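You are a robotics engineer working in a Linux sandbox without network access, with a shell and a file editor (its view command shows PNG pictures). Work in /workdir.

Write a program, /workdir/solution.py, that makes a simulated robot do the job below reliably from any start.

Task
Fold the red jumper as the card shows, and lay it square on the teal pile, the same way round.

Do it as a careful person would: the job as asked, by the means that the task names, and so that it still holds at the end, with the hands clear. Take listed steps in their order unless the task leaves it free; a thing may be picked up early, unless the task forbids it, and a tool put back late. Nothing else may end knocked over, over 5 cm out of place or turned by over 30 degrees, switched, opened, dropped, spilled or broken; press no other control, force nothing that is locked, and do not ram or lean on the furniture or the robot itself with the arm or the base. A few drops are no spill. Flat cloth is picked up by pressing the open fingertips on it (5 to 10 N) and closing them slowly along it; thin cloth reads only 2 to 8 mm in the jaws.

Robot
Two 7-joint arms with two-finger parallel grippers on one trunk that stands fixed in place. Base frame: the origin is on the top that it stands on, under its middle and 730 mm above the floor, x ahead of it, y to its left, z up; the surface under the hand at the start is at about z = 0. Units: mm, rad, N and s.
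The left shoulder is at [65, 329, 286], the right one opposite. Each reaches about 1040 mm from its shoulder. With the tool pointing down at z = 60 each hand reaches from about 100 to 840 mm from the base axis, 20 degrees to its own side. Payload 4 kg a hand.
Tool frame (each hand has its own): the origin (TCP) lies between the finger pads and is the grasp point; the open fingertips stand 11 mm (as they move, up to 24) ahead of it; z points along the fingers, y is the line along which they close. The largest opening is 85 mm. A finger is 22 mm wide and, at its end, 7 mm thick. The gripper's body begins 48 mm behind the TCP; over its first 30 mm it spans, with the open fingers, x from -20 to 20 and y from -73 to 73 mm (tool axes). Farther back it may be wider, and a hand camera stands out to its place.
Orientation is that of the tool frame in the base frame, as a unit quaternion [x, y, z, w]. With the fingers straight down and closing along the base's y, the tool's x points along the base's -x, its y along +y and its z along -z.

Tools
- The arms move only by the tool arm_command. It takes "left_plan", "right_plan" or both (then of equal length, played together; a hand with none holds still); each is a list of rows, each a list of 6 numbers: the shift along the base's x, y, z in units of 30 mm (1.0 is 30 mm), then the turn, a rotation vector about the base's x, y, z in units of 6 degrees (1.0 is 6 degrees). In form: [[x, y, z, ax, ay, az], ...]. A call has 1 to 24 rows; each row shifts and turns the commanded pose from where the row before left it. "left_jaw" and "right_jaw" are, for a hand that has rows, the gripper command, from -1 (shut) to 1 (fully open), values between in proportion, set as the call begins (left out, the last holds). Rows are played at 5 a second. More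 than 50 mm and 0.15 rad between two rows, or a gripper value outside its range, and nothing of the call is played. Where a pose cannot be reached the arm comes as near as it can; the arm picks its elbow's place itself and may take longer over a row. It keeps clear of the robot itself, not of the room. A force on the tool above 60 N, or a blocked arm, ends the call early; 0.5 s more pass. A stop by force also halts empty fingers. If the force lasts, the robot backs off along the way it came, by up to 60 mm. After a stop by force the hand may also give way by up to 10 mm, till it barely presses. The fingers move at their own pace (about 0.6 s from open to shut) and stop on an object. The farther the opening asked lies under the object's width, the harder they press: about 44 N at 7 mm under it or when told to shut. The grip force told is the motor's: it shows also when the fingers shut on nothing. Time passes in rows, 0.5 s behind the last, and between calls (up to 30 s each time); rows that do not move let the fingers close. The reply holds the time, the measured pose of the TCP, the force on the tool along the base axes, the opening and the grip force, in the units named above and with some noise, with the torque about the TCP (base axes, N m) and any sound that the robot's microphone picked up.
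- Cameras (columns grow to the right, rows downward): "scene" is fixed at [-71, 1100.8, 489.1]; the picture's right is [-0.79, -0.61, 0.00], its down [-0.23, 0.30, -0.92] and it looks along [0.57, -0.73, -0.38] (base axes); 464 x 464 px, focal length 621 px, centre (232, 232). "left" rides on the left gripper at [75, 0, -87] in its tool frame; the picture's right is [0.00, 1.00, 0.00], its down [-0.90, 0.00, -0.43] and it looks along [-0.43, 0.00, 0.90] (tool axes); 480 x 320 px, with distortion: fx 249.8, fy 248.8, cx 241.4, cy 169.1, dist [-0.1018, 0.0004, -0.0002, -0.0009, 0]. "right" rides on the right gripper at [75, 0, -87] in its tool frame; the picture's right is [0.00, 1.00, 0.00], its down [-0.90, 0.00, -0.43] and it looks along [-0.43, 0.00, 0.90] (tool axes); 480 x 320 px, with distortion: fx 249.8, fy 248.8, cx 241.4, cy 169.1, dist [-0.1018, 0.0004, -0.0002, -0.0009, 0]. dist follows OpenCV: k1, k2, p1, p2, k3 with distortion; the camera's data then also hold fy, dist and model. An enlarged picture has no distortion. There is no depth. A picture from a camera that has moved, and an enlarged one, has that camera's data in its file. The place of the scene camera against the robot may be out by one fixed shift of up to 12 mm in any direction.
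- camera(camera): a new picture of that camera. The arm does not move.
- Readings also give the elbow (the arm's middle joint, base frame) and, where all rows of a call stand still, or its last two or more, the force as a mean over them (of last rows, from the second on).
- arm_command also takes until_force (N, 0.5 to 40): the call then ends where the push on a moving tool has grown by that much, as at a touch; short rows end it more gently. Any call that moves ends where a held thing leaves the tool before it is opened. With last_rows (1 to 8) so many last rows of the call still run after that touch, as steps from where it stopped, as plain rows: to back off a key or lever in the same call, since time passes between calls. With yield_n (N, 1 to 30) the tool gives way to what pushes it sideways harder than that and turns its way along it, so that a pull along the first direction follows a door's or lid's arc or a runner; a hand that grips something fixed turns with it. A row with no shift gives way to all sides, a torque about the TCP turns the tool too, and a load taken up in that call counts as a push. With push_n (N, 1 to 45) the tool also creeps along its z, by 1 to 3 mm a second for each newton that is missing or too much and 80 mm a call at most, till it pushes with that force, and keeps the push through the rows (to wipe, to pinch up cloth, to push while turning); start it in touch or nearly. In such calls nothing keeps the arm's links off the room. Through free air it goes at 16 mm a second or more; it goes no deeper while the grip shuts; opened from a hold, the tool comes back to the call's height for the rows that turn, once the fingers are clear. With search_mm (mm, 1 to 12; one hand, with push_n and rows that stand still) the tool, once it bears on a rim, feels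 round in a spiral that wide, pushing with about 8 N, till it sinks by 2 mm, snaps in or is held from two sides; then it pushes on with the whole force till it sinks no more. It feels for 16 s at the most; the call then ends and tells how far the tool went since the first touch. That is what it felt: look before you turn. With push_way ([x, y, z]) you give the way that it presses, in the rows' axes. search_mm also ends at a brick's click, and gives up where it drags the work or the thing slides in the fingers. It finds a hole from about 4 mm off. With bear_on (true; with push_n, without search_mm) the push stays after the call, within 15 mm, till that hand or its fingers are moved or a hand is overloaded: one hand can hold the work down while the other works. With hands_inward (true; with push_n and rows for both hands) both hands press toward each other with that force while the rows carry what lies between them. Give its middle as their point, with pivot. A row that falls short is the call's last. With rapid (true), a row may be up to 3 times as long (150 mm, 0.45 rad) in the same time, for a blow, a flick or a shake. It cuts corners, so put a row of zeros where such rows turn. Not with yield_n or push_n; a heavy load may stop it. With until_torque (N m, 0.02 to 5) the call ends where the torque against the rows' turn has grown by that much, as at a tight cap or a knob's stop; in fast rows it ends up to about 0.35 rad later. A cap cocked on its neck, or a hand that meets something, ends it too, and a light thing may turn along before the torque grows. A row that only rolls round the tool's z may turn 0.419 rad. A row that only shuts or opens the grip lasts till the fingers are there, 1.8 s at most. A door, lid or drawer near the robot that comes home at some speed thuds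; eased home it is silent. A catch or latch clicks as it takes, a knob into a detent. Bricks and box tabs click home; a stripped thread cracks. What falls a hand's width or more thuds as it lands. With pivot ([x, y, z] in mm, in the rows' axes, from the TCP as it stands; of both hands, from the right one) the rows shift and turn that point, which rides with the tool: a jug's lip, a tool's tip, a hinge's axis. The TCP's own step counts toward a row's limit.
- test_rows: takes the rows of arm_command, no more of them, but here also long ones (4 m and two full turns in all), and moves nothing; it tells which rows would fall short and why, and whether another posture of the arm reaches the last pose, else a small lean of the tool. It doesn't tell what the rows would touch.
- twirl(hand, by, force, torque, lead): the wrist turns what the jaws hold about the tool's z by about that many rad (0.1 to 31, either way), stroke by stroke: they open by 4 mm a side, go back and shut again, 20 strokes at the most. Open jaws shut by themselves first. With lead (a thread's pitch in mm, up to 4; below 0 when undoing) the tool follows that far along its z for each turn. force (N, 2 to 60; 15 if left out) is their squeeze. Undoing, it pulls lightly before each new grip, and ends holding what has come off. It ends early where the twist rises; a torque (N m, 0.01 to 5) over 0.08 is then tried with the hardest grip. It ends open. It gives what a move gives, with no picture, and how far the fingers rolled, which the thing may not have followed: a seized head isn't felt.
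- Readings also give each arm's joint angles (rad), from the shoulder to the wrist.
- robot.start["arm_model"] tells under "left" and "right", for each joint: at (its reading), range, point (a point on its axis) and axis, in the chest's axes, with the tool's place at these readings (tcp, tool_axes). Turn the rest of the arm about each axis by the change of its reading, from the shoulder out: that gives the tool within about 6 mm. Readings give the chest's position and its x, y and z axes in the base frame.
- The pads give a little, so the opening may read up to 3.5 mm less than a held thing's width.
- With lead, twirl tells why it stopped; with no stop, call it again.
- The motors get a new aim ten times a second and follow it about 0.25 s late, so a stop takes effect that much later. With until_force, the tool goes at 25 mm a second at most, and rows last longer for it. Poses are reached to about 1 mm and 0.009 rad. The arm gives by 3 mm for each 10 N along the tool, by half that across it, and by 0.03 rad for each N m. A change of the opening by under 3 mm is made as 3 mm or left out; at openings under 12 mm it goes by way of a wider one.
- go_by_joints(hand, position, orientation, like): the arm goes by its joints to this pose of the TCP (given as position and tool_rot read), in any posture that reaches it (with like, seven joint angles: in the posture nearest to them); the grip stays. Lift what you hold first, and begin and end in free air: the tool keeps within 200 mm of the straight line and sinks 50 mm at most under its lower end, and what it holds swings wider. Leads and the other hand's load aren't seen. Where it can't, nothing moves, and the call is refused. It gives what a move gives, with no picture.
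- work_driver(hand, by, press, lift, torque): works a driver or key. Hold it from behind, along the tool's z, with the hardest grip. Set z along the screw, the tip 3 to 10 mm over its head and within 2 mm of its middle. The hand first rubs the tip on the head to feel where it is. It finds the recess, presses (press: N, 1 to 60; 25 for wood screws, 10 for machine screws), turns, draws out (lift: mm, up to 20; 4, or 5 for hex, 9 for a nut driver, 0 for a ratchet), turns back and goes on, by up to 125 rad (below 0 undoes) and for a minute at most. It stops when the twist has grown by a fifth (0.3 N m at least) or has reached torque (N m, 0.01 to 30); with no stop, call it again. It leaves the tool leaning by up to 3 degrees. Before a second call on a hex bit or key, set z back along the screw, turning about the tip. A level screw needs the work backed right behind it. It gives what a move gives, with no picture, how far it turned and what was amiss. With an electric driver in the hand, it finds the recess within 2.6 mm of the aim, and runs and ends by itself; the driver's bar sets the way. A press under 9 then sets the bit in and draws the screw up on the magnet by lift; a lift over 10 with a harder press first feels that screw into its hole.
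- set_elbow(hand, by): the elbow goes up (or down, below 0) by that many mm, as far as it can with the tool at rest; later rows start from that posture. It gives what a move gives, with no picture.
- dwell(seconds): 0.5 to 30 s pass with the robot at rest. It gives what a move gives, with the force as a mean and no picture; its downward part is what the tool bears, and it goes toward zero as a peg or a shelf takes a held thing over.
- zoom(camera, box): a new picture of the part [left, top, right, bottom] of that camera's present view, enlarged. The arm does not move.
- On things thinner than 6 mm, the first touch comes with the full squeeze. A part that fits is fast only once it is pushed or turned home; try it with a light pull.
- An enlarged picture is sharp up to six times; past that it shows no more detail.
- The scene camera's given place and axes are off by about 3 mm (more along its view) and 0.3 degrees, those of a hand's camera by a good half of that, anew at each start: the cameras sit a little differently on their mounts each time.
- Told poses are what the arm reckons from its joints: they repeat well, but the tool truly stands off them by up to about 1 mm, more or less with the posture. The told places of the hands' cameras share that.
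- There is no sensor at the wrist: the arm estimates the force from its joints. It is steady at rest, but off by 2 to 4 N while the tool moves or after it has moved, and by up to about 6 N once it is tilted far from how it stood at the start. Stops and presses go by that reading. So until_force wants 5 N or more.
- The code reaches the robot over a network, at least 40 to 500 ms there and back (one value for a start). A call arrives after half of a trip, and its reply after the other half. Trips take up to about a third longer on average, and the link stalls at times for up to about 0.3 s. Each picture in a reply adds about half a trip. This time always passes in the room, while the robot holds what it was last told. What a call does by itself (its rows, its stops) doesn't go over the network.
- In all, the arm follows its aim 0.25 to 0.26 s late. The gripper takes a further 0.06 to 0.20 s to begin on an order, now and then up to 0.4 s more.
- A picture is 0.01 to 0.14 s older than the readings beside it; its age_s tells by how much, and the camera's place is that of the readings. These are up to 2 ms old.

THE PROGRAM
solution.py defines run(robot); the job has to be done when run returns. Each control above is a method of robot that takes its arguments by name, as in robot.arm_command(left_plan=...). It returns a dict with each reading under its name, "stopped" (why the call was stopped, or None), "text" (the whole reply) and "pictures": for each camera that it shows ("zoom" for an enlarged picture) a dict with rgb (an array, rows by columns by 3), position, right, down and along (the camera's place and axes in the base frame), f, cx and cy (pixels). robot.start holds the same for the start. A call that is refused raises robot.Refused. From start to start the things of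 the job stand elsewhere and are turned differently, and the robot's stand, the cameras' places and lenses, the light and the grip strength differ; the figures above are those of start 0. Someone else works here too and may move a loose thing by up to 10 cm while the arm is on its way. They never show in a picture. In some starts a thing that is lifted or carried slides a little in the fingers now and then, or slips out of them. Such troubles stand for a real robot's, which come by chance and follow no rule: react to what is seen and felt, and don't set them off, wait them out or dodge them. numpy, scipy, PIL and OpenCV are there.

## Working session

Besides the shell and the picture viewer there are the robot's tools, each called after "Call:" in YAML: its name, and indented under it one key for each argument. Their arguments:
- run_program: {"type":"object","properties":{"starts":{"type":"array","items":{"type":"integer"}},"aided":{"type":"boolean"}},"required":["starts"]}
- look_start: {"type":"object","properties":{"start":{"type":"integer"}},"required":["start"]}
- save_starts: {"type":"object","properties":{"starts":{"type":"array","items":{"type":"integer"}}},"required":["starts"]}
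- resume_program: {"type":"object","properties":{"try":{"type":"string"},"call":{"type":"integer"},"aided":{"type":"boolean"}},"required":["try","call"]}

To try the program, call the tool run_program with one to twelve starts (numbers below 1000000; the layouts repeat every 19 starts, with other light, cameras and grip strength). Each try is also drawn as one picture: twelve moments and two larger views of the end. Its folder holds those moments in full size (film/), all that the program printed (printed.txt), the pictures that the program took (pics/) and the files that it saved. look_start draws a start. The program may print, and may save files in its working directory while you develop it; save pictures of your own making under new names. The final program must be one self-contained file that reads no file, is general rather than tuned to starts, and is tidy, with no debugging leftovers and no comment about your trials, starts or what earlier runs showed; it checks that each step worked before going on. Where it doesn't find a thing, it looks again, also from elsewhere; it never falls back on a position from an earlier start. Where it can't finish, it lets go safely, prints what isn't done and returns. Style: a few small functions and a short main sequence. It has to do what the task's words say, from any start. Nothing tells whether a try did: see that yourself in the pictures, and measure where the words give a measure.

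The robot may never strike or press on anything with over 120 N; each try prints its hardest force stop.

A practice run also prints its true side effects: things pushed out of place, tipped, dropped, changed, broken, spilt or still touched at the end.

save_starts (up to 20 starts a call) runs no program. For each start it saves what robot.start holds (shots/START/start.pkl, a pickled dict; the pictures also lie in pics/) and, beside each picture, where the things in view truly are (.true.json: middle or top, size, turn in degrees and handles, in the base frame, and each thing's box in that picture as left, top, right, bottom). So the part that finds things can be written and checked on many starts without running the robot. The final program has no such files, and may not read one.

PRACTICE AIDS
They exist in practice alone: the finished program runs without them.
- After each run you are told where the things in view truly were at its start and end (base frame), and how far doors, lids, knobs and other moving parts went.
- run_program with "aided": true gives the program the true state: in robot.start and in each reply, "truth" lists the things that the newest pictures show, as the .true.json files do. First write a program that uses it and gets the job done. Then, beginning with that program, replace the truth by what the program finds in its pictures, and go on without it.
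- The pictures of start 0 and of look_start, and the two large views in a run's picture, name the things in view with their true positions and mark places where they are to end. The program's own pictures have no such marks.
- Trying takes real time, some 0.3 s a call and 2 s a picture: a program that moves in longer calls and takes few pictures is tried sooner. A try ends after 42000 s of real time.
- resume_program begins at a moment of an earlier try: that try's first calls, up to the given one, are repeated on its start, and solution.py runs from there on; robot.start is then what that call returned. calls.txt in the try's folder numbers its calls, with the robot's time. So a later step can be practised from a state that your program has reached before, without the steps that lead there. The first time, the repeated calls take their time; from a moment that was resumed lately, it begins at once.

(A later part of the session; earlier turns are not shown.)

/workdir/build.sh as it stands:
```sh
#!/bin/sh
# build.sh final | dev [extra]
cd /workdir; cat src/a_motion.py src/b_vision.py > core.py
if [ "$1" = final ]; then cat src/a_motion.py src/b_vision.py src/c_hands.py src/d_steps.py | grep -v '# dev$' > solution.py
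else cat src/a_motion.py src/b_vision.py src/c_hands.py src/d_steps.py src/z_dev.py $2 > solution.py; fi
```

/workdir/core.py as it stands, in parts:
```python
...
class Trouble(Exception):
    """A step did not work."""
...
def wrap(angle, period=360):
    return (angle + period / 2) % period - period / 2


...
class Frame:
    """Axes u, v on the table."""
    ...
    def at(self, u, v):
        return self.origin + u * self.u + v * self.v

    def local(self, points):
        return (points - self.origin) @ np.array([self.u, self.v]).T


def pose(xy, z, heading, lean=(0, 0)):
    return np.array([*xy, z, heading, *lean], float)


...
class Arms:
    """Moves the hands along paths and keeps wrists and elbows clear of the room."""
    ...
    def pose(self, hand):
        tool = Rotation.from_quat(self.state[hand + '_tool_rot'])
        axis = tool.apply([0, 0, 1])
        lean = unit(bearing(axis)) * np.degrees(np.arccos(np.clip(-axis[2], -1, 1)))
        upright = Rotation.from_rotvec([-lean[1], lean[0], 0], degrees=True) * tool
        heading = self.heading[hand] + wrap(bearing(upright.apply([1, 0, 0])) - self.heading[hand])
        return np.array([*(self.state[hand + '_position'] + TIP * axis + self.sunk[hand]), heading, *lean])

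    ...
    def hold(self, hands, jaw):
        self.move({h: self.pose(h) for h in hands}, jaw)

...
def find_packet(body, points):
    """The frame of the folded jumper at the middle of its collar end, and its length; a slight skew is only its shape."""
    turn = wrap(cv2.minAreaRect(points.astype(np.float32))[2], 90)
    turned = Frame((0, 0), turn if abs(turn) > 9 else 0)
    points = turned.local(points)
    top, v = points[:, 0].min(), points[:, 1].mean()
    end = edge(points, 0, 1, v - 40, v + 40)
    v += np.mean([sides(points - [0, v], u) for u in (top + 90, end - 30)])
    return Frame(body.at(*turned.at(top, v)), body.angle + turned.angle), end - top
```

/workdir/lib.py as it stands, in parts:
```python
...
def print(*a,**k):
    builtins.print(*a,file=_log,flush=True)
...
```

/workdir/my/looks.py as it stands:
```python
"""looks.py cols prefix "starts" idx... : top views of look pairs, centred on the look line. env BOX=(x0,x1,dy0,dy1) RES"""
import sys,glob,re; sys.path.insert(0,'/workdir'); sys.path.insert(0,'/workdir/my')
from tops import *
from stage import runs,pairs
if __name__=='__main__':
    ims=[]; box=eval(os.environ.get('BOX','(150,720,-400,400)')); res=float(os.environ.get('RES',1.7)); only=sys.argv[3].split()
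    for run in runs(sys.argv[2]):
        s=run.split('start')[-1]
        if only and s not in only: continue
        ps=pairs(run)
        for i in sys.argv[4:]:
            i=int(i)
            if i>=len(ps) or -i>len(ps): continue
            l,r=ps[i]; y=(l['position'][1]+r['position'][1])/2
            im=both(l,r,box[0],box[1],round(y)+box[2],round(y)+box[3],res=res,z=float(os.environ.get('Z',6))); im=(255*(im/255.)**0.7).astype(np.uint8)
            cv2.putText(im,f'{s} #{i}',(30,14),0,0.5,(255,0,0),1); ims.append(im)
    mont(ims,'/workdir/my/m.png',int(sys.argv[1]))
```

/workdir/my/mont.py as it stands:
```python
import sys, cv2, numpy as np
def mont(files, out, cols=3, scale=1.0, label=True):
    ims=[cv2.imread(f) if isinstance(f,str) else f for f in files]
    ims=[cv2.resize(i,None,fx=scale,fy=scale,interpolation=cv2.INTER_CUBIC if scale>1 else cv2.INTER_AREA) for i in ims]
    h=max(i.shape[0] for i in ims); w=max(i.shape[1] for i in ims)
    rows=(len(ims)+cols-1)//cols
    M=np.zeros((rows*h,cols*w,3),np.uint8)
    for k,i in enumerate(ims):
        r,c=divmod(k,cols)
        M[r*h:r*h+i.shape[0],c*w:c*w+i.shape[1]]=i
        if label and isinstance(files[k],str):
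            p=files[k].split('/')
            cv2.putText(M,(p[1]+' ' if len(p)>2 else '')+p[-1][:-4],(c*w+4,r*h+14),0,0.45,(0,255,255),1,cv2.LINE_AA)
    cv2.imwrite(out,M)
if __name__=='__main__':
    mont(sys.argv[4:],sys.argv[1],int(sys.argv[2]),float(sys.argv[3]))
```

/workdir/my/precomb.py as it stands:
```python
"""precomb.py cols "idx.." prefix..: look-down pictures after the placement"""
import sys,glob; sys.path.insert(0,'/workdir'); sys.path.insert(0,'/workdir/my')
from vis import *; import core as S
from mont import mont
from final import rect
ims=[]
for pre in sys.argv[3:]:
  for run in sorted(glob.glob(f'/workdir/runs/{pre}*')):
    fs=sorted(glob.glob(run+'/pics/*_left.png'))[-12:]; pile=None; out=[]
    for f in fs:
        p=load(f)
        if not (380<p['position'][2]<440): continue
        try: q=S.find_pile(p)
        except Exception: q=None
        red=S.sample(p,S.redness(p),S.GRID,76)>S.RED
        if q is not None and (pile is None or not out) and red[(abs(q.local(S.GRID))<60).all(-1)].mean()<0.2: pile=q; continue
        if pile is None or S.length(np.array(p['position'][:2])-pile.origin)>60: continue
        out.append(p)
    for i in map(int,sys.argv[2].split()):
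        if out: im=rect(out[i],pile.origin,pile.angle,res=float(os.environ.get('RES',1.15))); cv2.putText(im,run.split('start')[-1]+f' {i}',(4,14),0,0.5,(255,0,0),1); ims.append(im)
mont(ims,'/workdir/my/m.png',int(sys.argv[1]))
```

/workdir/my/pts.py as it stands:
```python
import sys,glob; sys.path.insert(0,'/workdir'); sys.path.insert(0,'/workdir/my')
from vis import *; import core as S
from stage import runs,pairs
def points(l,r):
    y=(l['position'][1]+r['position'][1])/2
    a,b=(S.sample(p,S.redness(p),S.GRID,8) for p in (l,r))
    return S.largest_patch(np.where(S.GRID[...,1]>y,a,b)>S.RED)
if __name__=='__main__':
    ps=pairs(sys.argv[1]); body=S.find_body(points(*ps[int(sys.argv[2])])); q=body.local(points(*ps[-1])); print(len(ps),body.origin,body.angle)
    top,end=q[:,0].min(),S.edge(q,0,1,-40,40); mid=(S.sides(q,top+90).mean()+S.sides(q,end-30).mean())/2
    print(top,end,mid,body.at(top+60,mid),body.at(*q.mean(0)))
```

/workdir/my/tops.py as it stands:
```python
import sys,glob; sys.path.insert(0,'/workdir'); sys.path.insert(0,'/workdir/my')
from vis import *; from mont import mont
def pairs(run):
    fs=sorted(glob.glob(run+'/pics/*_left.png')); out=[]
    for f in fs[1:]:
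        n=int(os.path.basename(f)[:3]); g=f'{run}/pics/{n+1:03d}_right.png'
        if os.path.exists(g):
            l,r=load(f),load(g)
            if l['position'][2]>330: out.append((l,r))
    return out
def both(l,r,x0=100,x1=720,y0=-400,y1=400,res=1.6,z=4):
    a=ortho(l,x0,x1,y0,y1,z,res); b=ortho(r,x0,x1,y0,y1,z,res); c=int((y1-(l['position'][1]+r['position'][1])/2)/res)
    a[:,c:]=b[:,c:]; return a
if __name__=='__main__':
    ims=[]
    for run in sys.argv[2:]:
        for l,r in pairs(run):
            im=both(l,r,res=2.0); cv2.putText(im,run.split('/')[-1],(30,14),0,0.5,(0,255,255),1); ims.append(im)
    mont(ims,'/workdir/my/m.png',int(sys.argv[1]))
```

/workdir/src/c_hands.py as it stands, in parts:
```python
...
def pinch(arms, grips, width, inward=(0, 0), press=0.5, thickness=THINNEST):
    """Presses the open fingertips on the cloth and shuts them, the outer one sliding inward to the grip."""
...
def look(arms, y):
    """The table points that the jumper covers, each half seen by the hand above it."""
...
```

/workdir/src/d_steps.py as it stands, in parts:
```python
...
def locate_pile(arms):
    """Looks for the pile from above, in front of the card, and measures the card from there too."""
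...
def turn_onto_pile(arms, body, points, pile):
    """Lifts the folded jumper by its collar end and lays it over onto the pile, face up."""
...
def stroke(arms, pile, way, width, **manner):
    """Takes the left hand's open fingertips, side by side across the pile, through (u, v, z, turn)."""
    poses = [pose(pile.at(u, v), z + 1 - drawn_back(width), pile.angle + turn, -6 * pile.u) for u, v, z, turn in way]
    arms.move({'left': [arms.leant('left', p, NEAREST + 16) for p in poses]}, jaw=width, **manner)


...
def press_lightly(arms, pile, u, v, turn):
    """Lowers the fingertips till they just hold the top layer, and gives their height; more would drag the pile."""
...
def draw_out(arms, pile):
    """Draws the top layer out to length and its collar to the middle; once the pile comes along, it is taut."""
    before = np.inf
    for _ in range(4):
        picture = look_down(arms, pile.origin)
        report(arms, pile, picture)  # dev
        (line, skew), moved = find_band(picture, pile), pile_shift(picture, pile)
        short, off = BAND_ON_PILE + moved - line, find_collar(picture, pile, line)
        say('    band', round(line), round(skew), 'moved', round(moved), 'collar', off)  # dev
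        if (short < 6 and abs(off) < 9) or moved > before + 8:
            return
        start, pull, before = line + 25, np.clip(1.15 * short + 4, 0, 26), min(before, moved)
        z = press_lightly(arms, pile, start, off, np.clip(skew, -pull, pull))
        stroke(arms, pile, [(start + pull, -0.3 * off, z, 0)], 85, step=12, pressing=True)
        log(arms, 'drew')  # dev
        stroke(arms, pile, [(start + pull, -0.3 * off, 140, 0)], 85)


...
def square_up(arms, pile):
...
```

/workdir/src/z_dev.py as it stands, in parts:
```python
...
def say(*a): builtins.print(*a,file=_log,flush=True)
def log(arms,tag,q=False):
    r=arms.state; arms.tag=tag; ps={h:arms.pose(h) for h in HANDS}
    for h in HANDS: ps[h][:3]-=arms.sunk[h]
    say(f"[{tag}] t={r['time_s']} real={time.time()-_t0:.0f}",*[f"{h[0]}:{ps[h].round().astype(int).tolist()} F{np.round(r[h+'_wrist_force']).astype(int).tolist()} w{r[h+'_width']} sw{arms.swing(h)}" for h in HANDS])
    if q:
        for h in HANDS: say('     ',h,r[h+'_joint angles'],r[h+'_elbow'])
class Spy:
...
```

```bash
cd /workdir && ./build.sh final; cut -c1-190 runs/046_start1668/log.txt | grep -v "corners \[\|elbow\|^\[end\|^      "; RES=0.8 python3 my/precomb.py 3 "0 1 -1" 046
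```

```text
[look] t=310.3 real=9 l:[350, 39, 380, 90, 0, 6] F[0, -1, 2] w40.4 sw2 r:[350, -223, 380, -90, 0, -6] F[-2, -1, 1] w40.4 sw1
    truth centre=[388, -94, 18] own_corners=[[433, -129, 24], [412, -104, 17], [310, -120, 15], [334, -44, 22]] neck=[269, -90, 3] top_z=47 0.22
    packet [325.1 -94.7] -1.555 191.7066510764054
[down] t=328.0 real=30 l:[296, -30, 0, 88, 7, -1] F[0, 0, 8] w64.8 sw-3 r:[358, -255, 170, 90, 0, 0] F[-2, -1, -1] w40.4 sw1
[shut] t=330.4 real=59 l:[328, -31, 6, 88, 7, 0] F[-1, 1, 17] w2.4 sw-2 r:[358, -255, 170, 90, 0, 0] F[-2, -1, -1] w40.4 sw1
    truth centre=[390, -95, 17] own_corners=[[431, -131, 26], [411, -105, 17], [312, -118, 15], [341, -46, 5]] neck=[285, -80, 12] top_z=47 0.2
[down] t=340.0 real=133 l:[298, -29, -2, 88, 7, 0] F[-1, 3, 12] w64.4 sw-3 r:[358, -255, 170, 90, 0, 0] F[-2, -1, -1] w40.4 sw1
[shut] t=341.8 real=156 l:[330, -31, 4, 89, 8, -1] F[-3, 1, 15] w2.8 sw-2 r:[359, -255, 170, 90, 0, 0] F[-2, -1, -1] w40.4 sw1
    truth centre=[393, -95, 17] own_corners=[[433, -132, 25], [415, -106, 17], [314, -115, 15], [345, -48, 6]] neck=[284, -78, 4] top_z=47 0.2
[down] t=348.2 real=238 l:[327, -30, 16, 88, 6, -20] F[0, -1, 2] w2.8 sw11 r:[292, -159, -2, 89, 7, 0] F[-1, -2, 6] w64.8 sw-3
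[shut] t=350.5 real=272 l:[327, -30, 16, 88, 6, -20] F[0, -1, 2] w2.8 sw11 r:[327, -158, 6, 88, 8, 1] F[0, -2, 17] w7.6 sw-2
    truth centre=[395, -93, 18] own_corners=[[435, -130, 25], [416, -104, 17], [323, -113, 15], [342, -48, 16]] neck=[297, -87, 20] top_z=47 0.18
[down] t=359.0 real=397 l:[327, -30, 16, 88, 6, -20] F[0, -1, 2] w2.8 sw11 r:[294, -159, -2, 88, 7, 0] F[-1, -3, 11] w65.6 sw-3
[shut] t=361.4 real=438 l:[327, -30, 16, 88, 6, -20] F[0, -1, 2] w2.8 sw11 r:[330, -157, 6, 88, 8, 0] F[0, -3, 18] w7.6 sw-2
    truth centre=[396, -93, 18] own_corners=[[437, -129, 24], [418, -103, 17], [328, -111, 12], [343, -48, 16]] neck=[300, -88, 17] top_z=48 0.18
[lifted] t=366.4 real=521 l:[406, -30, 238, 89, 0, -12] F[1, -1, -1] w2.8 sw11 r:[403, -163, 238, 89, 0, 9] F[-2, -3, 1] w7.2 sw8
    truth centre=[413, -94, 163] own_corners=[[434, -127, 121], [415, -106, 139], [403, -120, 240], [410, -51, 214]] neck=[381, -91, 248] top_z=266 0.09
[over] t=373.4 real=635 l:[252, 492, 223, 71, -4, -11] F[0, -1, 2] w2.8 sw0 r:[208, 369, 224, 71, -5, 10] F[0, -3, -1] w7.2 sw25
[placed] t=381.0 real=705 l:[378, 449, 68, 70, -38, 4] F[0, -1, 1] w2.8 sw-3 r:[335, 325, 71, 71, -39, 24] F[-1, -3, 1] w7.2 sw43
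    truth centre=[301, 409, 73] own_corners=[[266, 387, 65], [279, 407, 78], [351, 365, 71], [344, 435, 67]] neck=[352, 393, 98] top_z=107 0.16
RESULT u -75 78 v -77 76 box [-78.9 -84. ] [84.7 89.9] neck [64.4 -0.7] z73.0 top 107.0 cz 72.0 pile 321.0 402.0 -19
RESULT u -65 85 v -77 83 box [-71.4 -84.5] [93.1 93.2] neck [87.8 20.2] z63.0 top 103.0 cz 71.0 pile 321.0 402.0 -19
    band 10 10 moved 0 collar 13
[press 61.0] t=414.9 real=874 l:[359, 402, 50, -13, -5, 2] F[0, 1, 6] w84.8 sw1 r:[420, -30, 155, 45, 0, 0] F[-1, -1, 1] w28.0 sw11
[drew] t=416.4 real=896 l:[359, 385, 50, -19, -6, 2] F[1, 2, 4] w84.8 sw2 r:[420, -31, 155, 45, 0, 0] F[-1, 0, 1] w28.0 sw11
RESULT u -63 88 v -84 76 box [-65.6 -90.4] [92.3 91.4] neck [91.2  4.4] z62.0 top 101.0 cz 70.0 pile 321.0 402.0 -19
    band 13 3 moved 0 collar -4
[pat] t=429.4 real=955 l:[286, 465, 62, -19, -6, 2] F[0, -1, 12] w48.8 sw-5 r:[420, -30, 155, 45, 0, 0] F[-1, 0, 1] w28.0 sw11
[pat] t=434.4 real=1001 l:[255, 375, 62, -19, -10, 3] F[0, 1, 13] w49.2 sw-3 r:[420, -30, 155, 45, 0, 0] F[-1, 0, 1] w28.0 sw11
RESULT u -69 86 v -81 73 box [-70.2 -89.2] [89.8 89.6] neck [88.4  3.4] z63.0 top 99.0 cz 68.0 pile 321.0 402.0 -19
    FINAL red jumper {'name': 'red jumper', 'centre': [310.0, 405.0, 68.0], 'corners': [[231.0, 341.0, 65.0], [370.0, 304.0, 55.0], [428.0, 420.0, 53.0], [278.0, 498.0, 65.0]], 'top_z': 99.0
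    FINAL folded teal jumper top {'name': 'folded teal jumper', 'centre': [320.0, 397.0, 38.0], 'size': [184.0, 183.0, 26.0], 'yaw': -109.0, 'tilt': 0, 'foot_top_z': [26.0, 51.0]}
    FINAL folded teal jumper {'name': 'folded teal jumper', 'centre': [324.0, 402.0, 13.0], 'size': [184.0, 183.0, 26.0], 'yaw': -112.0, 'tilt': 0, 'foot_top_z': [-1.0, 27.0]}
misfit 17.352254525496306Traceback (most recent call last):
  File "/workdir/my/precomb.py", line 21, in <module>
    mont(ims,'/workdir/my/m.png',int(sys.argv[1]))
    ~~~~^^^^^^^^^^^^^^^^^^^^^^^^^^^^^^^^^^^^^^^^^^
  File "/workdir/my/mont.py", line 5, in mont
    h=max(i.shape[0] for i in ims); w=max(i.shape[1] for i in ims)
ValueError: max() iterable argument is empty
```

View /workdir/my/m.png

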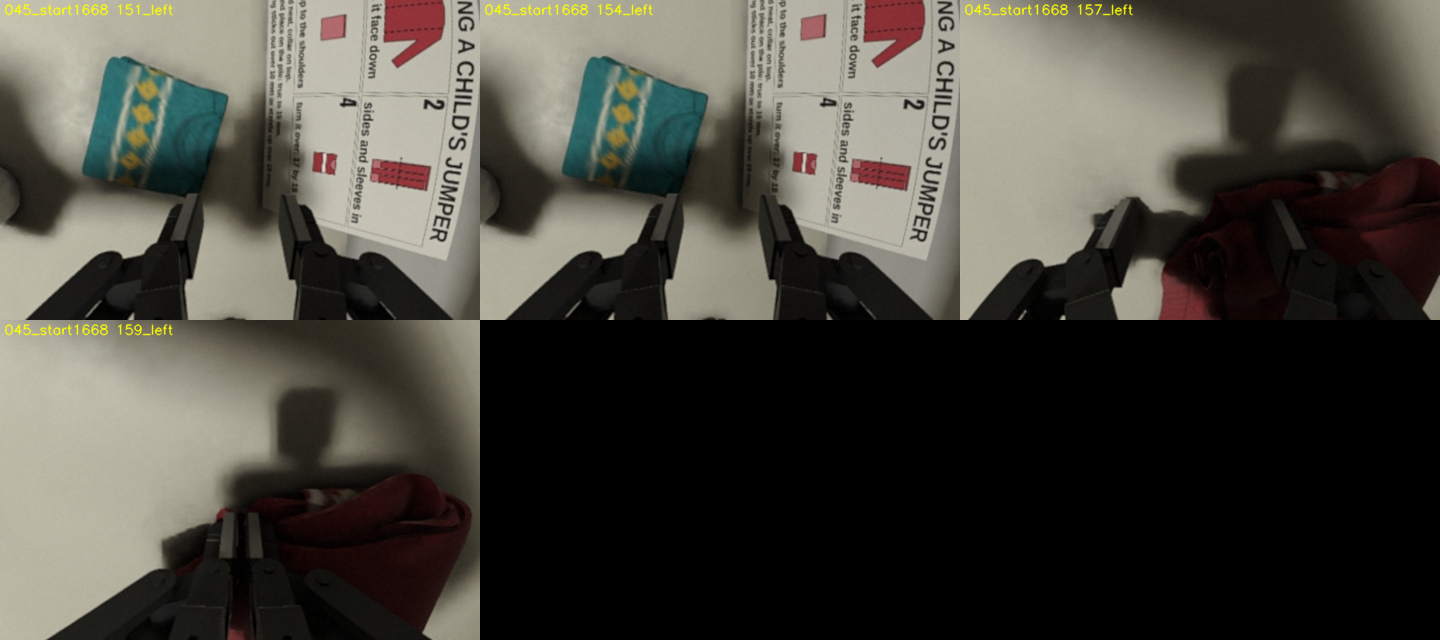

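```bash
cd /workdir && BOX="(150,490,-150,150)" RES=1.0 Z=20 python3 my/looks.py 4 044 "" -1
```

```text
(no output)
```

View /workdir/my/m.png

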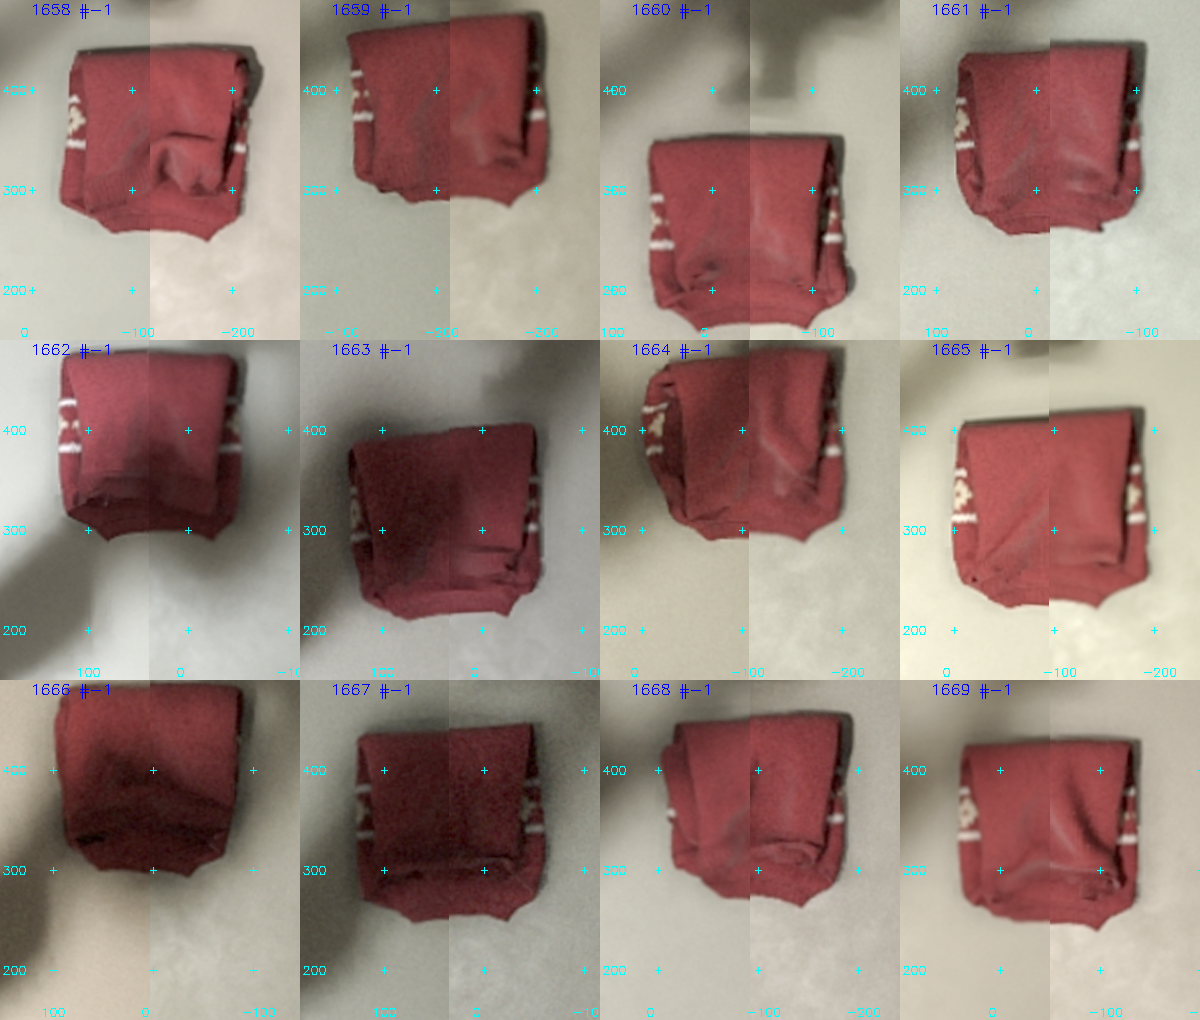

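```bash
cd /workdir && cat > src/x_peek.py <<'E'
def run(robot):
    arms=Arms(Spy(robot)); arms.card=np.array([518.,445.]); body=Frame((271.16,-92.82),-1.555)
    global take_packet
    old=take_packet
    def take_packet(arms,packet,width):
        global take_packet
        take_packet=old
        pinch(arms,{'left':pose(packet.at(0,65),0,packet.angle+90,7*packet.u)},64,packet.u,1.5)
        arms.hold(['left'],64); raise Trouble('forced')
    try:
        pile=locate_pile(arms); points=body.local(look(arms,body.origin[1]))
        turn_onto_pile(arms,body,points,pile); square_up(arms,pile)
    except Exception: say(traceback.format_exc())
E
./build.sh dev src/x_peek.py
```

```text
(no output)
```

Call:
resume_program:
  try: "044_start1668"
  call: 121
  aided: true

```text
start 1668: the program ran to its end; ended at 473 s after 78 calls; force stops 0; side effects: none; picture: runs/047_start1668/film.png
truly, at the start (base frame, mm): red jumper middle [530.0, -53.0, 24.0], its own corners (two of the hem, then the upper outer ends) [[553.0, 42.0, 5.0], [610.0, -147.0, 3.0], [550.0, -98.0, 9.0], [475.0, -53.0, 3.0]], the middle of its top edge [598.0, -35.0, 1.0], 20% lying open; folded teal jumper middle [320.0, 397.0, 38.0], turned -109.0 degrees; folded teal jumper middle [324.0, 402.0, 13.0], turned -112.0 degrees; folding card middle [606.0, 445.0, 133.0], turned -93.0 degrees
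truly, at the end (base frame, mm): red jumper middle [304.0, 393.0, 67.0], its own corners (two of the hem, then the upper outer ends) [[255.0, 377.0, 66.0], [281.0, 389.0, 70.0], [361.0, 341.0, 58.0], [350.0, 425.0, 65.0]], the middle of its top edge [399.0, 368.0, 65.0], 21% lying open; folded teal jumper middle [321.0, 381.0, 38.0], turned -119.0 degrees; folded teal jumper middle [326.0, 384.0, 13.0], turned -121.0 degrees; folding card middle [606.0, 445.0, 133.0], turned -93.0 degrees
```

```bash
cd /workdir && ./build.sh final; cut -c1-190 runs/047_start1668/log.txt | grep -v "corners \[\|elbow\|^\[end\|^      \|FINAL"; echo "1668 399 368 65 321 381 -119" >> my/ends.txt; RES=0.95 python3 my/judge.py 4 047 "" -8 -7 -6 -5 -4 -3 -1
```

```text
[look] t=310.3 real=9 l:[350, 38, 380, 90, 0, 6] F[2, -1, 2] w40.4 sw6 r:[350, -223, 380, -90, 0, -6] F[-1, -1, -1] w40.4 sw1
    truth centre=[388, -94, 18] own_corners=[[433, -129, 24], [412, -104, 17], [310, -120, 15], [334, -44, 22]] neck=[269, -90, 3] top_z=47 0.22
    packet [327.  -94.7] -1.555 189.81593375670772
[down] t=318.5 real=22 l:[297, -30, 0, 89, 7, -1] F[0, 1, 7] w64.8 sw-2 r:[350, -223, 170, -90, 0, -6] F[-1, 0, -1] w40.4 sw-4
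[shut] t=320.9 real=73 l:[330, -32, 7, 88, 7, -1] F[-2, 0, 16] w5.2 sw-2 r:[350, -223, 170, -90, 0, -6] F[-1, -1, -1] w40.4 sw-4
[look] t=332.2 real=163 l:[351, 37, 380, 90, 0, 6] F[1, -1, 0] w40.4 sw-1 r:[350, -223, 380, -90, 0, -6] F[-2, 0, 0] w40.4 sw1
    truth centre=[401, -99, 18] own_corners=[[440, -140, 23], [423, -112, 17], [320, -113, 15], [350, -47, 20]] neck=[288, -74, 2] top_z=47 0.21
    packet [ 334.6 -100.2] -1.555 193.22187703937996
[down] t=348.7 real=181 l:[303, -34, -1, 88, 7, -1] F[-1, 1, 8] w64.8 sw-3 r:[359, -260, 171, 90, 0, 0] F[-1, -1, -1] w40.4 sw1
[shut] t=351.1 real=217 l:[338, -37, 5, 88, 8, -1] F[0, 0, 11] w2.8 sw-2 r:[359, -260, 171, 90, 0, 0] F[-1, -1, -1] w40.4 sw1
[down] t=359.3 real=308 l:[308, -34, -2, 88, 6, 0] F[-1, 1, 8] w64.8 sw-3 r:[359, -260, 171, 90, 0, 0] F[-1, -1, -1] w40.4 sw1
[shut] t=361.9 real=346 l:[342, -37, 4, 89, 8, 0] F[0, 0, 12] w2.8 sw-2 r:[359, -260, 171, 90, 0, 0] F[-1, -1, -1] w40.4 sw1
[down] t=367.7 real=416 l:[337, -35, 17, 88, 6, -20] F[1, 0, 1] w2.8 sw11 r:[300, -165, -2, 88, 7, 0] F[-2, -2, 6] w64.8 sw-3
[shut] t=369.5 real=438 l:[337, -35, 17, 88, 6, -20] F[1, 0, 1] w2.8 sw11 r:[333, -164, 3, 89, 7, 0] F[-5, -1, 12] w2.0 sw-2
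[down] t=377.5 real=537 l:[337, -35, 17, 88, 6, -20] F[1, 0, 1] w2.8 sw11 r:[303, -164, -2, 88, 7, 0] F[-3, -1, 7] w65.2 sw-3
[shut] t=379.9 real=569 l:[337, -35, 17, 88, 6, -20] F[1, 0, 1] w2.8 sw11 r:[340, -163, 4, 88, 8, 1] F[-1, -2, 15] w4.8 sw-1
[lifted] t=384.8 real=637 l:[416, -36, 237, 88, 0, -12] F[0, -1, 2] w2.8 sw11 r:[412, -169, 238, 89, -1, 9] F[-2, -1, 0] w4.0 sw9
    truth centre=[423, -102, 159] own_corners=[[443, -143, 123], [425, -118, 137], [412, -107, 238], [419, -51, 199]] neck=[395, -73, 256] top_z=267 0.09
[over] t=391.7 real=728 l:[251, 493, 225, 71, -4, -11] F[1, -1, 0] w2.8 sw-1 r:[208, 369, 225, 71, -4, 9] F[-1, 0, 1] w4.0 sw25
[placed] t=399.4 real=793 l:[380, 447, 69, 70, -38, 4] F[0, 0, 2] w2.8 sw-3 r:[335, 324, 70, 70, -39, 25] F[-1, 0, 2] w4.0 sw43
    truth centre=[297, 410, 71] own_corners=[[255, 380, 66], [274, 403, 73], [359, 381, 68], [338, 446, 65]] neck=[370, 411, 94] top_z=111 0.17
RESULT u -83 84 v -69 81 box [-94.7 -91.4] [87.9 83.6] neck [57.1 23.8] z81.0 top 102.0 cz 70.0 pile 321.0 402.0 -20
RESULT u -78 88 v -74 83 box [-88.4 -92.1] [93.8 84.8] neck [74.4 28.9] z66.0 top 103.0 cz 69.0 pile 321.0 402.0 -20
    band 3 20 moved 0 collar 25
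[press 61.0] t=433.3 real=949 l:[357, 416, 50, -5, -6, 2] F[0, 0, 4] w85.2 sw0 r:[419, -30, 155, 45, 0, 0] F[-1, -1, 1] w28.0 sw11
[press 59.5] t=435.0 real=968 l:[357, 416, 48, -5, -6, 2] F[-1, 1, 5] w85.2 sw0 r:[419, -30, 155, 45, 0, 0] F[-1, -1, 1] w28.0 sw11
[press 58.0] t=436.7 real=988 l:[357, 416, 47, -6, -6, 2] F[0, 0, 5] w85.2 sw0 r:[419, -30, 155, 45, 0, 0] F[-1, -1, 1] w28.0 sw11
[press 56.5] t=438.5 real=1009 l:[357, 416, 46, -6, -6, 2] F[0, 0, 6] w85.2 sw0 r:[419, -30, 155, 45, 0, 0] F[-1, -1, 1] w28.0 sw11
[drew] t=440.3 real=1032 l:[360, 381, 46, -19, -5, 2] F[0, 2, 3] w85.2 sw2 r:[419, -30, 155, 45, 0, 0] F[-1, -1, 1] w28.0 sw11
RESULT u -69 93 v -97 65 box [-70.  -99.8] [96.3 76.9] neck [84.5 -5.7] z65.0 top 102.0 cz 69.0 pile 321.0 402.0 -20
    band 8 3 moved 16 collar -8
[pat] t=452.9 real=1073 l:[286, 465, 62, -20, -6, 2] F[-1, 0, 11] w48.4 sw-5 r:[419, -30, 155, 45, 0, 0] F[-1, -1, 1] w28.0 sw11
[pat] t=457.8 real=1108 l:[254, 375, 62, -20, -10, 4] F[-2, 1, 18] w48.8 sw-4 r:[419, -30, 155, 45, 0, 0] F[-1, -1, 1] w28.0 sw11
RESULT u -74 93 v -96 65 box [-75.2 -97.4] [96.6 76.2] neck [84.5 -5.7] z65.0 top 99.0 cz 67.0 pile 321.0 402.0 -20
misfit 21.23072420263337
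1668 L15 197 edges None box [ 262. -484.] [ 415. -315.] neck [75. 26.] 65.0 band None
1668 L15 207 edges [-91, 73, -50, 91] box [-113.  -80.] [77. 98.] neck [75. 26.] 65.0 band [-5. 38.]
1668 L15 209 edges [-90, 73, -50, 91] box [-113.  -80.] [77. 99.] neck [75. 26.] 65.0 band [-5. 38.]
1668 L15 214 edges [-84, 76, -53, 95] box [-107.  -81.] [ 85. 103.] neck [75. 26.] 65.0 band [ 4. 30.]
1668 L15 224 edges [-77, 87, -74, 85] box [-88. -89.] [90. 87.] neck [75. 26.] 65.0 band [ 4. 18.]
1668 L15 232 edges [-83, 86, -74, 85] box [-91. -88.] [89. 86.] neck [75. 26.] 65.0 band [ 1. 19.]
1668 L15 237 edges [-83, 86, -72, 85] box [-91. -88.] [88. 86.] neck [75. 26.] 65.0 band [ 1. 19.]
```

View /workdir/my/m.png

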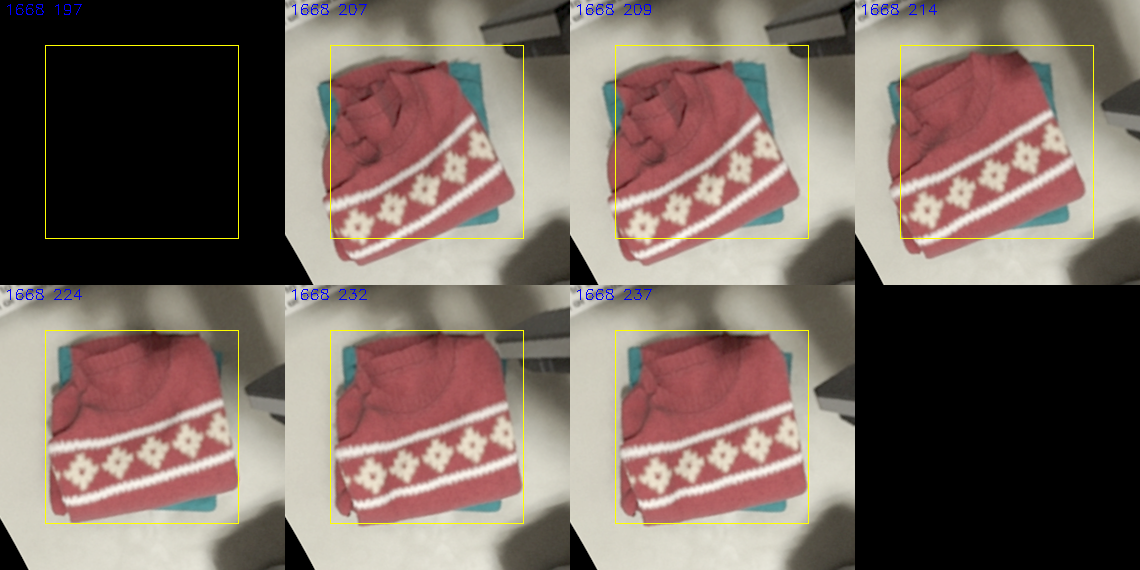

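```bash
cd /workdir && python3 - <<'E'
import sys; sys.path.insert(0,'my'); from ed import *
sub(B,"turn if abs(turn) > 9 else 0","turn if abs(turn) > 6 else 0")
sub(D,"""        z = press_lightly(arms, pile, start, off, np.clip(skew, -pull, pull))
        stroke(arms, pile, [(start + pull, -0.3 * off, z, 0)], 85, step=12, pressing=True)
        log(arms, 'drew')  # dev
        stroke(arms, pile, [(start + pull, -0.3 * off, 140, 0)], 85)
""","""        end = (start + pull, off - np.clip(1.3 * off, -18, 18))
        z = press_lightly(arms, pile, start, off, np.clip(skew, -pull, pull))
        stroke(arms, pile, [(*end, z, 0)], 85, step=12, pressing=True)
        log(arms, 'drew')  # dev
        stroke(arms, pile, [(*end, 140, 0)], 85)
""")
E
sed -i '$d' my/ends.txt
./build.sh dev; Q=1 START=0 python3 my/dry.py 13 | tail -4 | cut -c1-150; Q=1 WAVE=1 DX=-8 START=0 python3 my/dry.py 7 | tail -3 | cut -c1-150
python3 - <<'E'
import sys,glob; sys.path.insert(0,'/workdir/my'); sys.path.insert(0,'/workdir')
from pts import *
body=S.Frame((271.16,-92.82),-1.555)
for p in pairs('/workdir/runs/047_start1668'):
    q=body.local(points(*p)); print(S.wrap(cv2.minAreaRect(q.astype(np.float32))[2],90))
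E
BOX="(230,520,-150,150)" RES=1.0 Z=20 python3 my/looks.py 4 047 "" 0 1
```

```text
    packet [319.9  40.1] -0.11551546887344075 184.7923677416427
    band -20 8 moved 0 collar 4
    band 10 0 moved 0 collar 4
rows 738
    band -20 8 moved 0 collar 4
    band 10 0 moved 0 collar 4
rows 823
2.6359221935272217
-6.1118011474609375
```

View /workdir/my/m.png

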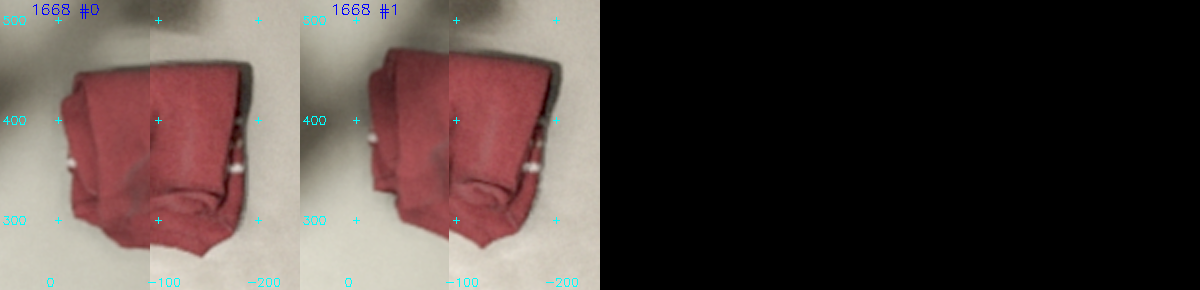

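```bash
cd /workdir && ./build.sh final && grep -c "say(\|log(arms\|# dev" solution.py; cp solution.py old/solution048.py; cp -r src old/src048; python3 -c "import solution"; wc -l solution.py
```

```text
0
1089 solution.py
```

Call:
run_program:
  starts: [1670,1671,1672,1673,1674,1675,1676,1677,1678,1679,1680,1681]

```text
start 1670: the program ran to its end; ended at 360 s after 165 calls; force stops 0; side effects: none; picture: runs/048_start1670/film.png
truly, at the start (base frame, mm): red jumper middle [502.0, 233.0, 24.0], its own corners (two of the hem, then the upper outer ends) [[504.0, 331.0, 5.0], [601.0, 158.0, 3.0], [532.0, 194.0, 9.0], [449.0, 221.0, 3.0]], the middle of its top edge [564.0, 265.0, 1.0], 20% lying open; folding card middle [609.0, 620.0, 133.0], turned -90.0 degrees; folded teal jumper middle [328.0, 685.0, 38.0], turned -115.0 degrees; folded teal jumper middle [332.0, 688.0, 13.0], turned -118.0 degrees
truly, at the end (base frame, mm): red jumper middle [308.0, 706.0, 65.0], its own corners (two of the hem, then the upper outer ends) [[255.0, 695.0, 70.0], [285.0, 731.0, 60.0], [354.0, 656.0, 57.0], [355.0, 712.0, 61.0]], the middle of its top edge [416.0, 656.0, 52.0], 24% lying open; folded teal jumper middle [328.0, 684.0, 38.0], turned -115.0 degrees; folded teal jumper middle [332.0, 688.0, 13.0], turned -118.0 degrees; folding card middle [609.0, 620.0, 133.0], turned -90.0 degrees

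start 1671: the program ran to its end; ended at 367 s after 179 calls; force stops 0; side effects: none; picture: runs/048_start1671/film.png
truly, at the start (base frame, mm): red jumper middle [409.0, 68.0, 24.0], its own corners (two of the hem, then the upper outer ends) [[436.0, 162.0, 5.0], [484.0, -30.0, 3.0], [427.0, 22.0, 9.0], [355.0, 71.0, 3.0]], the middle of its top edge [478.0, 82.0, 1.0], 20% lying open; folded teal jumper middle [285.0, 397.0, 38.0], turned -97.0 degrees; folding card middle [563.0, 459.0, 133.0], turned -89.0 degrees; folded teal jumper middle [292.0, 403.0, 13.0], turned -100.0 degrees
truly, at the end (base frame, mm): red jumper middle [271.0, 401.0, 67.0], its own corners (two of the hem, then the upper outer ends) [[222.0, 395.0, 66.0], [246.0, 424.0, 70.0], [324.0, 348.0, 61.0], [324.0, 422.0, 60.0]], the middle of its top edge [375.0, 389.0, 56.0], 21% lying open; folded teal jumper middle [292.0, 393.0, 38.0], turned -100.0 degrees; folded teal jumper middle [298.0, 399.0, 13.0], turned -102.0 degrees; folding card middle [563.0, 459.0, 133.0], turned -89.0 degrees

start 1672: the program ran to its end; ended at 351 s after 165 calls; force stops 0; side effects: none; picture: runs/048_start1672/film.png
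truly, at the start (base frame, mm): red jumper middle [374.0, 121.0, 24.0], its own corners (two of the hem, then the upper outer ends) [[390.0, 217.0, 5.0], [460.0, 32.0, 3.0], [397.0, 77.0, 9.0], [319.0, 117.0, 3.0]], the middle of its top edge [440.0, 143.0, 1.0], 20% lying open; folding card middle [558.0, 605.0, 133.0], turned -88.0 degrees; folded teal jumper middle [288.0, 611.0, 38.0], turned -74.0 degrees; folded teal jumper middle [289.0, 633.0, 13.0], turned -77.0 degrees
truly, at the end (base frame, mm): red jumper middle [269.0, 615.0, 67.0], its own corners (two of the hem, then the upper outer ends) [[238.0, 570.0, 70.0], [274.0, 602.0, 74.0], [323.0, 610.0, 68.0], [308.0, 672.0, 64.0]], the middle of its top edge [365.0, 643.0, 61.0], 21% lying open; folded teal jumper middle [288.0, 611.0, 38.0], turned -74.0 degrees; folded teal jumper middle [289.0, 633.0, 13.0], turned -77.0 degrees; folding card middle [558.0, 605.0, 133.0], turned -88.0 degrees

start 1673: the program ran to its end; ended at 408 s after 195 calls; force stops 0; side effects: none; picture: runs/048_start1673/film.png
truly, at the start (base frame, mm): red jumper middle [493.0, 283.0, 24.0], its own corners (two of the hem, then the upper outer ends) [[519.0, 377.0, 5.0], [569.0, 186.0, 3.0], [512.0, 238.0, 9.0], [438.0, 285.0, 3.0]], the middle of its top edge [561.0, 298.0, 1.0], 20% lying open; folded teal jumper middle [335.0, 649.0, 38.0], turned -54.0 degrees; folding card middle [609.0, 670.0, 133.0], turned -90.0 degrees; folded teal jumper middle [338.0, 664.0, 13.0], turned -56.0 degrees
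truly, at the end (base frame, mm): red jumper middle [317.0, 642.0, 66.0], its own corners (two of the hem, then the upper outer ends) [[332.0, 582.0, 67.0], [267.0, 634.0, 72.0], [378.0, 659.0, 62.0], [340.0, 717.0, 61.0]], the middle of its top edge [401.0, 705.0, 59.0], 21% lying open; folded teal jumper middle [336.0, 649.0, 38.0], turned -54.0 degrees; folded teal jumper middle [338.0, 664.0, 13.0], turned -56.0 degrees; folding card middle [609.0, 670.0, 133.0], turned -90.0 degrees

start 1674: the program ran to its end; ended at 408 s after 193 calls; force stops 0; side effects: none; picture: runs/048_start1674/film.png
truly, at the start (base frame, mm): red jumper middle [384.0, -31.0, 24.0], its own corners (two of the hem, then the upper outer ends) [[404.0, 64.0, 5.0], [466.0, -124.0, 3.0], [405.0, -76.0, 9.0], [329.0, -33.0, 3.0]], the middle of its top edge [451.0, -12.0, 1.0], 20% lying open; folding card middle [554.0, 309.0, 133.0], turned -90.0 degrees
truly, at the end (base frame, mm): red jumper middle [263.0, 416.0, 66.0], its own corners (two of the hem, then the upper outer ends) [[205.0, 422.0, 68.0], [264.0, 409.0, 71.0], [307.0, 337.0, 64.0], [311.0, 420.0, 62.0]], the middle of its top edge [362.0, 382.0, 52.0], 23% lying open; folded teal jumper middle [273.0, 412.0, 38.0], turned -119.0 degrees; folded teal jumper middle [279.0, 415.0, 13.0], turned -122.0 degrees; folding card middle [554.0, 309.0, 133.0], turned -90.0 degrees

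start 1675: the program ran to its end; ended at 389 s after 154 calls; force stops 0; side effects: none; picture: runs/048_start1675/film.png
truly, at the start (base frame, mm): red jumper middle [531.0, 22.0, 24.0], its own corners (two of the hem, then the upper outer ends) [[514.0, 119.0, 5.0], [641.0, -33.0, 3.0], [567.0, -11.0, 9.0], [480.0, 1.0, 3.0]], the middle of its top edge [586.0, 65.0, 1.0], 20% lying open; folding card middle [605.0, 410.0, 133.0], turned -89.0 degrees; folded teal jumper middle [326.0, 434.0, 38.0], turned -102.0 degrees; folded teal jumper middle [333.0, 440.0, 13.0], turned -105.0 degrees
truly, at the end (base frame, mm): red jumper middle [307.0, 446.0, 66.0], its own corners (two of the hem, then the upper outer ends) [[278.0, 433.0, 75.0], [272.0, 453.0, 73.0], [349.0, 433.0, 61.0], [371.0, 472.0, 61.0]], the middle of its top edge [407.0, 421.0, 58.0], 21% lying open; folded teal jumper middle [337.0, 437.0, 38.0], turned -97.0 degrees; folded teal jumper middle [345.0, 443.0, 13.0], turned -100.0 degrees; folding card middle [605.0, 410.0, 133.0], turned -89.0 degrees

start 1676: the program ran to its end; ended at 5 s after 4 calls; force stops 0; side effects: none; picture: runs/048_start1676/film.png
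truly, at the start (base frame, mm): red jumper middle [293.0, 299.0, 24.0], its own corners (two of the hem, then the upper outer ends) [[265.0, 393.0, 5.0], [409.0, 258.0, 3.0], [333.0, 271.0, 9.0], [246.0, 272.0, 3.0]], the middle of its top edge [343.0, 348.0, 1.0], 20% lying open
truly, at the end (base frame, mm): red jumper middle [293.0, 299.0, 24.0], its own corners (two of the hem, then the upper outer ends) [[265.0, 393.0, 5.0], [409.0, 258.0, 3.0], [333.0, 271.0, 9.0], [246.0, 272.0, 3.0]], the middle of its top edge [343.0, 348.0, 1.0], 20% lying open
The jumper is not folded onto the pile: a move ended 78 mm short (out of reach)

start 1677: the program ran to its end; ended at 436 s after 188 calls; force stops 0; side effects: none; picture: runs/048_start1677/film.png
truly, at the start (base frame, mm): red jumper middle [423.0, -104.0, 24.0], its own corners (two of the hem, then the upper outer ends) [[455.0, -12.0, 5.0], [494.0, -206.0, 3.0], [439.0, -151.0, 9.0], [369.0, -99.0, 3.0]], the middle of its top edge [492.0, -93.0, 1.0], 20% lying open; folding card middle [557.0, 318.0, 133.0], turned -89.0 degrees; folded teal jumper middle [288.0, 343.0, 38.0], turned -71.0 degrees; folded teal jumper middle [289.0, 363.0, 13.0], turned -74.0 degrees
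truly, at the end (base frame, mm): red jumper middle [268.0, 340.0, 66.0], its own corners (two of the hem, then the upper outer ends) [[250.0, 285.0, 72.0], [249.0, 316.0, 65.0], [353.0, 314.0, 57.0], [294.0, 427.0, 55.0]], the middle of its top edge [365.0, 376.0, 56.0], 22% lying open; folded teal jumper middle [289.0, 343.0, 38.0], turned -71.0 degrees; folded teal jumper middle [289.0, 363.0, 13.0], turned -74.0 degrees; folding card middle [557.0, 318.0, 133.0], turned -89.0 degrees

start 1678: the program ran to its end; ended at 332 s after 155 calls; force stops 0; side effects: none; picture: runs/048_start1678/film.png
truly, at the start (base frame, mm): red jumper middle [479.0, -91.0, 24.0], its own corners (two of the hem, then the upper outer ends) [[520.0, -2.0, 5.0], [540.0, -199.0, 3.0], [491.0, -139.0, 9.0], [426.0, -80.0, 3.0]], the middle of its top edge [549.0, -86.0, 1.0], 20% lying open; folded teal jumper middle [331.0, 268.0, 38.0], turned -66.0 degrees; folded teal jumper middle [331.0, 287.0, 13.0], turned -69.0 degrees; folding card middle [614.0, 325.0, 133.0], turned -89.0 degrees
truly, at the end (base frame, mm): red jumper middle [312.0, 272.0, 66.0], its own corners (two of the hem, then the upper outer ends) [[302.0, 239.0, 72.0], [295.0, 265.0, 71.0], [380.0, 269.0, 66.0], [348.0, 328.0, 60.0]], the middle of its top edge [412.0, 312.0, 52.0], 22% lying open; folded teal jumper middle [332.0, 267.0, 38.0], turned -67.0 degrees; folded teal jumper middle [332.0, 286.0, 13.0], turned -69.0 degrees; folding card middle [614.0, 325.0, 133.0], turned -89.0 degrees

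start 1679: the program ran to its end; ended at 683 s after 376 calls; force stops 0; side effects: none; picture: runs/048_start1679/film.png
truly, at the start (base frame, mm): red jumper middle [355.0, 73.0, 24.0], its own corners (two of the hem, then the upper outer ends) [[355.0, 171.0, 5.0], [455.0, -1.0, 3.0], [386.0, 34.0, 9.0], [302.0, 60.0, 3.0]], the middle of its top edge [417.0, 106.0, 1.0], 20% lying open; folding card middle [459.0, 474.0, 133.0], turned -92.0 degrees; folded teal jumper middle [186.0, 491.0, 38.0], turned -83.0 degrees; folded teal jumper middle [189.0, 505.0, 13.0], turned -85.0 degrees
truly, at the end (base frame, mm): red jumper middle [145.0, 511.0, 67.0], its own corners (two of the hem, then the upper outer ends) [[116.0, 451.0, 67.0], [134.0, 500.0, 71.0], [223.0, 469.0, 52.0], [190.0, 568.0, 60.0]], the middle of its top edge [261.0, 520.0, 53.0], 22% lying open; folded teal jumper middle [186.0, 491.0, 38.0], turned -83.0 degrees; folded teal jumper middle [189.0, 505.0, 13.0], turned -85.0 degrees; folding card middle [459.0, 474.0, 133.0], turned -92.0 degrees

start 1680: the program ran to its end; ended at 334 s after 157 calls; force stops 0; side effects: none; picture: runs/048_start1680/film.png
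truly, at the start (base frame, mm): red jumper middle [486.0, -28.0, 24.0], its own corners (two of the hem, then the upper outer ends) [[475.0, 69.0, 5.0], [593.0, -89.0, 3.0], [520.0, -63.0, 9.0], [434.0, -46.0, 3.0]], the middle of its top edge [544.0, 12.0, 1.0], 20% lying open; folding card middle [614.0, 417.0, 133.0], turned -91.0 degrees; folded teal jumper middle [334.0, 461.0, 38.0], turned -109.0 degrees; folded teal jumper middle [339.0, 465.0, 13.0], turned -112.0 degrees
truly, at the end (base frame, mm): red jumper middle [327.0, 462.0, 66.0], its own corners (two of the hem, then the upper outer ends) [[273.0, 442.0, 61.0], [314.0, 463.0, 62.0], [366.0, 430.0, 59.0], [394.0, 468.0, 68.0]], the middle of its top edge [422.0, 428.0, 57.0], 21% lying open; folded teal jumper middle [348.0, 450.0, 38.0], turned -112.0 degrees; folded teal jumper middle [351.0, 454.0, 13.0], turned -115.0 degrees; folding card middle [614.0, 417.0, 133.0], turned -91.0 degrees

start 1681: the program ran to its end; ended at 400 s after 207 calls; force stops 0; side effects: none; picture: runs/048_start1681/film.png
truly, at the start (base frame, mm): red jumper middle [459.0, 272.0, 24.0], its own corners (two of the hem, then the upper outer ends) [[469.0, 369.0, 5.0], [550.0, 189.0, 3.0], [485.0, 230.0, 9.0], [404.0, 265.0, 3.0]], the middle of its top edge [524.0, 298.0, 1.0], 20% lying open; folded teal jumper middle [330.0, 678.0, 38.0], turned -81.0 degrees; folding card middle [610.0, 702.0, 133.0], turned -90.0 degrees; folded teal jumper middle [333.0, 694.0, 13.0], turned -84.0 degrees
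truly, at the end (base frame, mm): red jumper middle [319.0, 678.0, 66.0], its own corners (two of the hem, then the upper outer ends) [[278.0, 663.0, 69.0], [296.0, 674.0, 66.0], [383.0, 657.0, 57.0], [370.0, 713.0, 60.0]], the middle of its top edge [417.0, 692.0, 59.0], 21% lying open; folded teal jumper middle [344.0, 674.0, 38.0], turned -83.0 degrees; folded teal jumper middle [346.0, 688.0, 13.0], turned -86.0 degrees; folding card middle [610.0, 702.0, 133.0], turned -90.0 degrees
```

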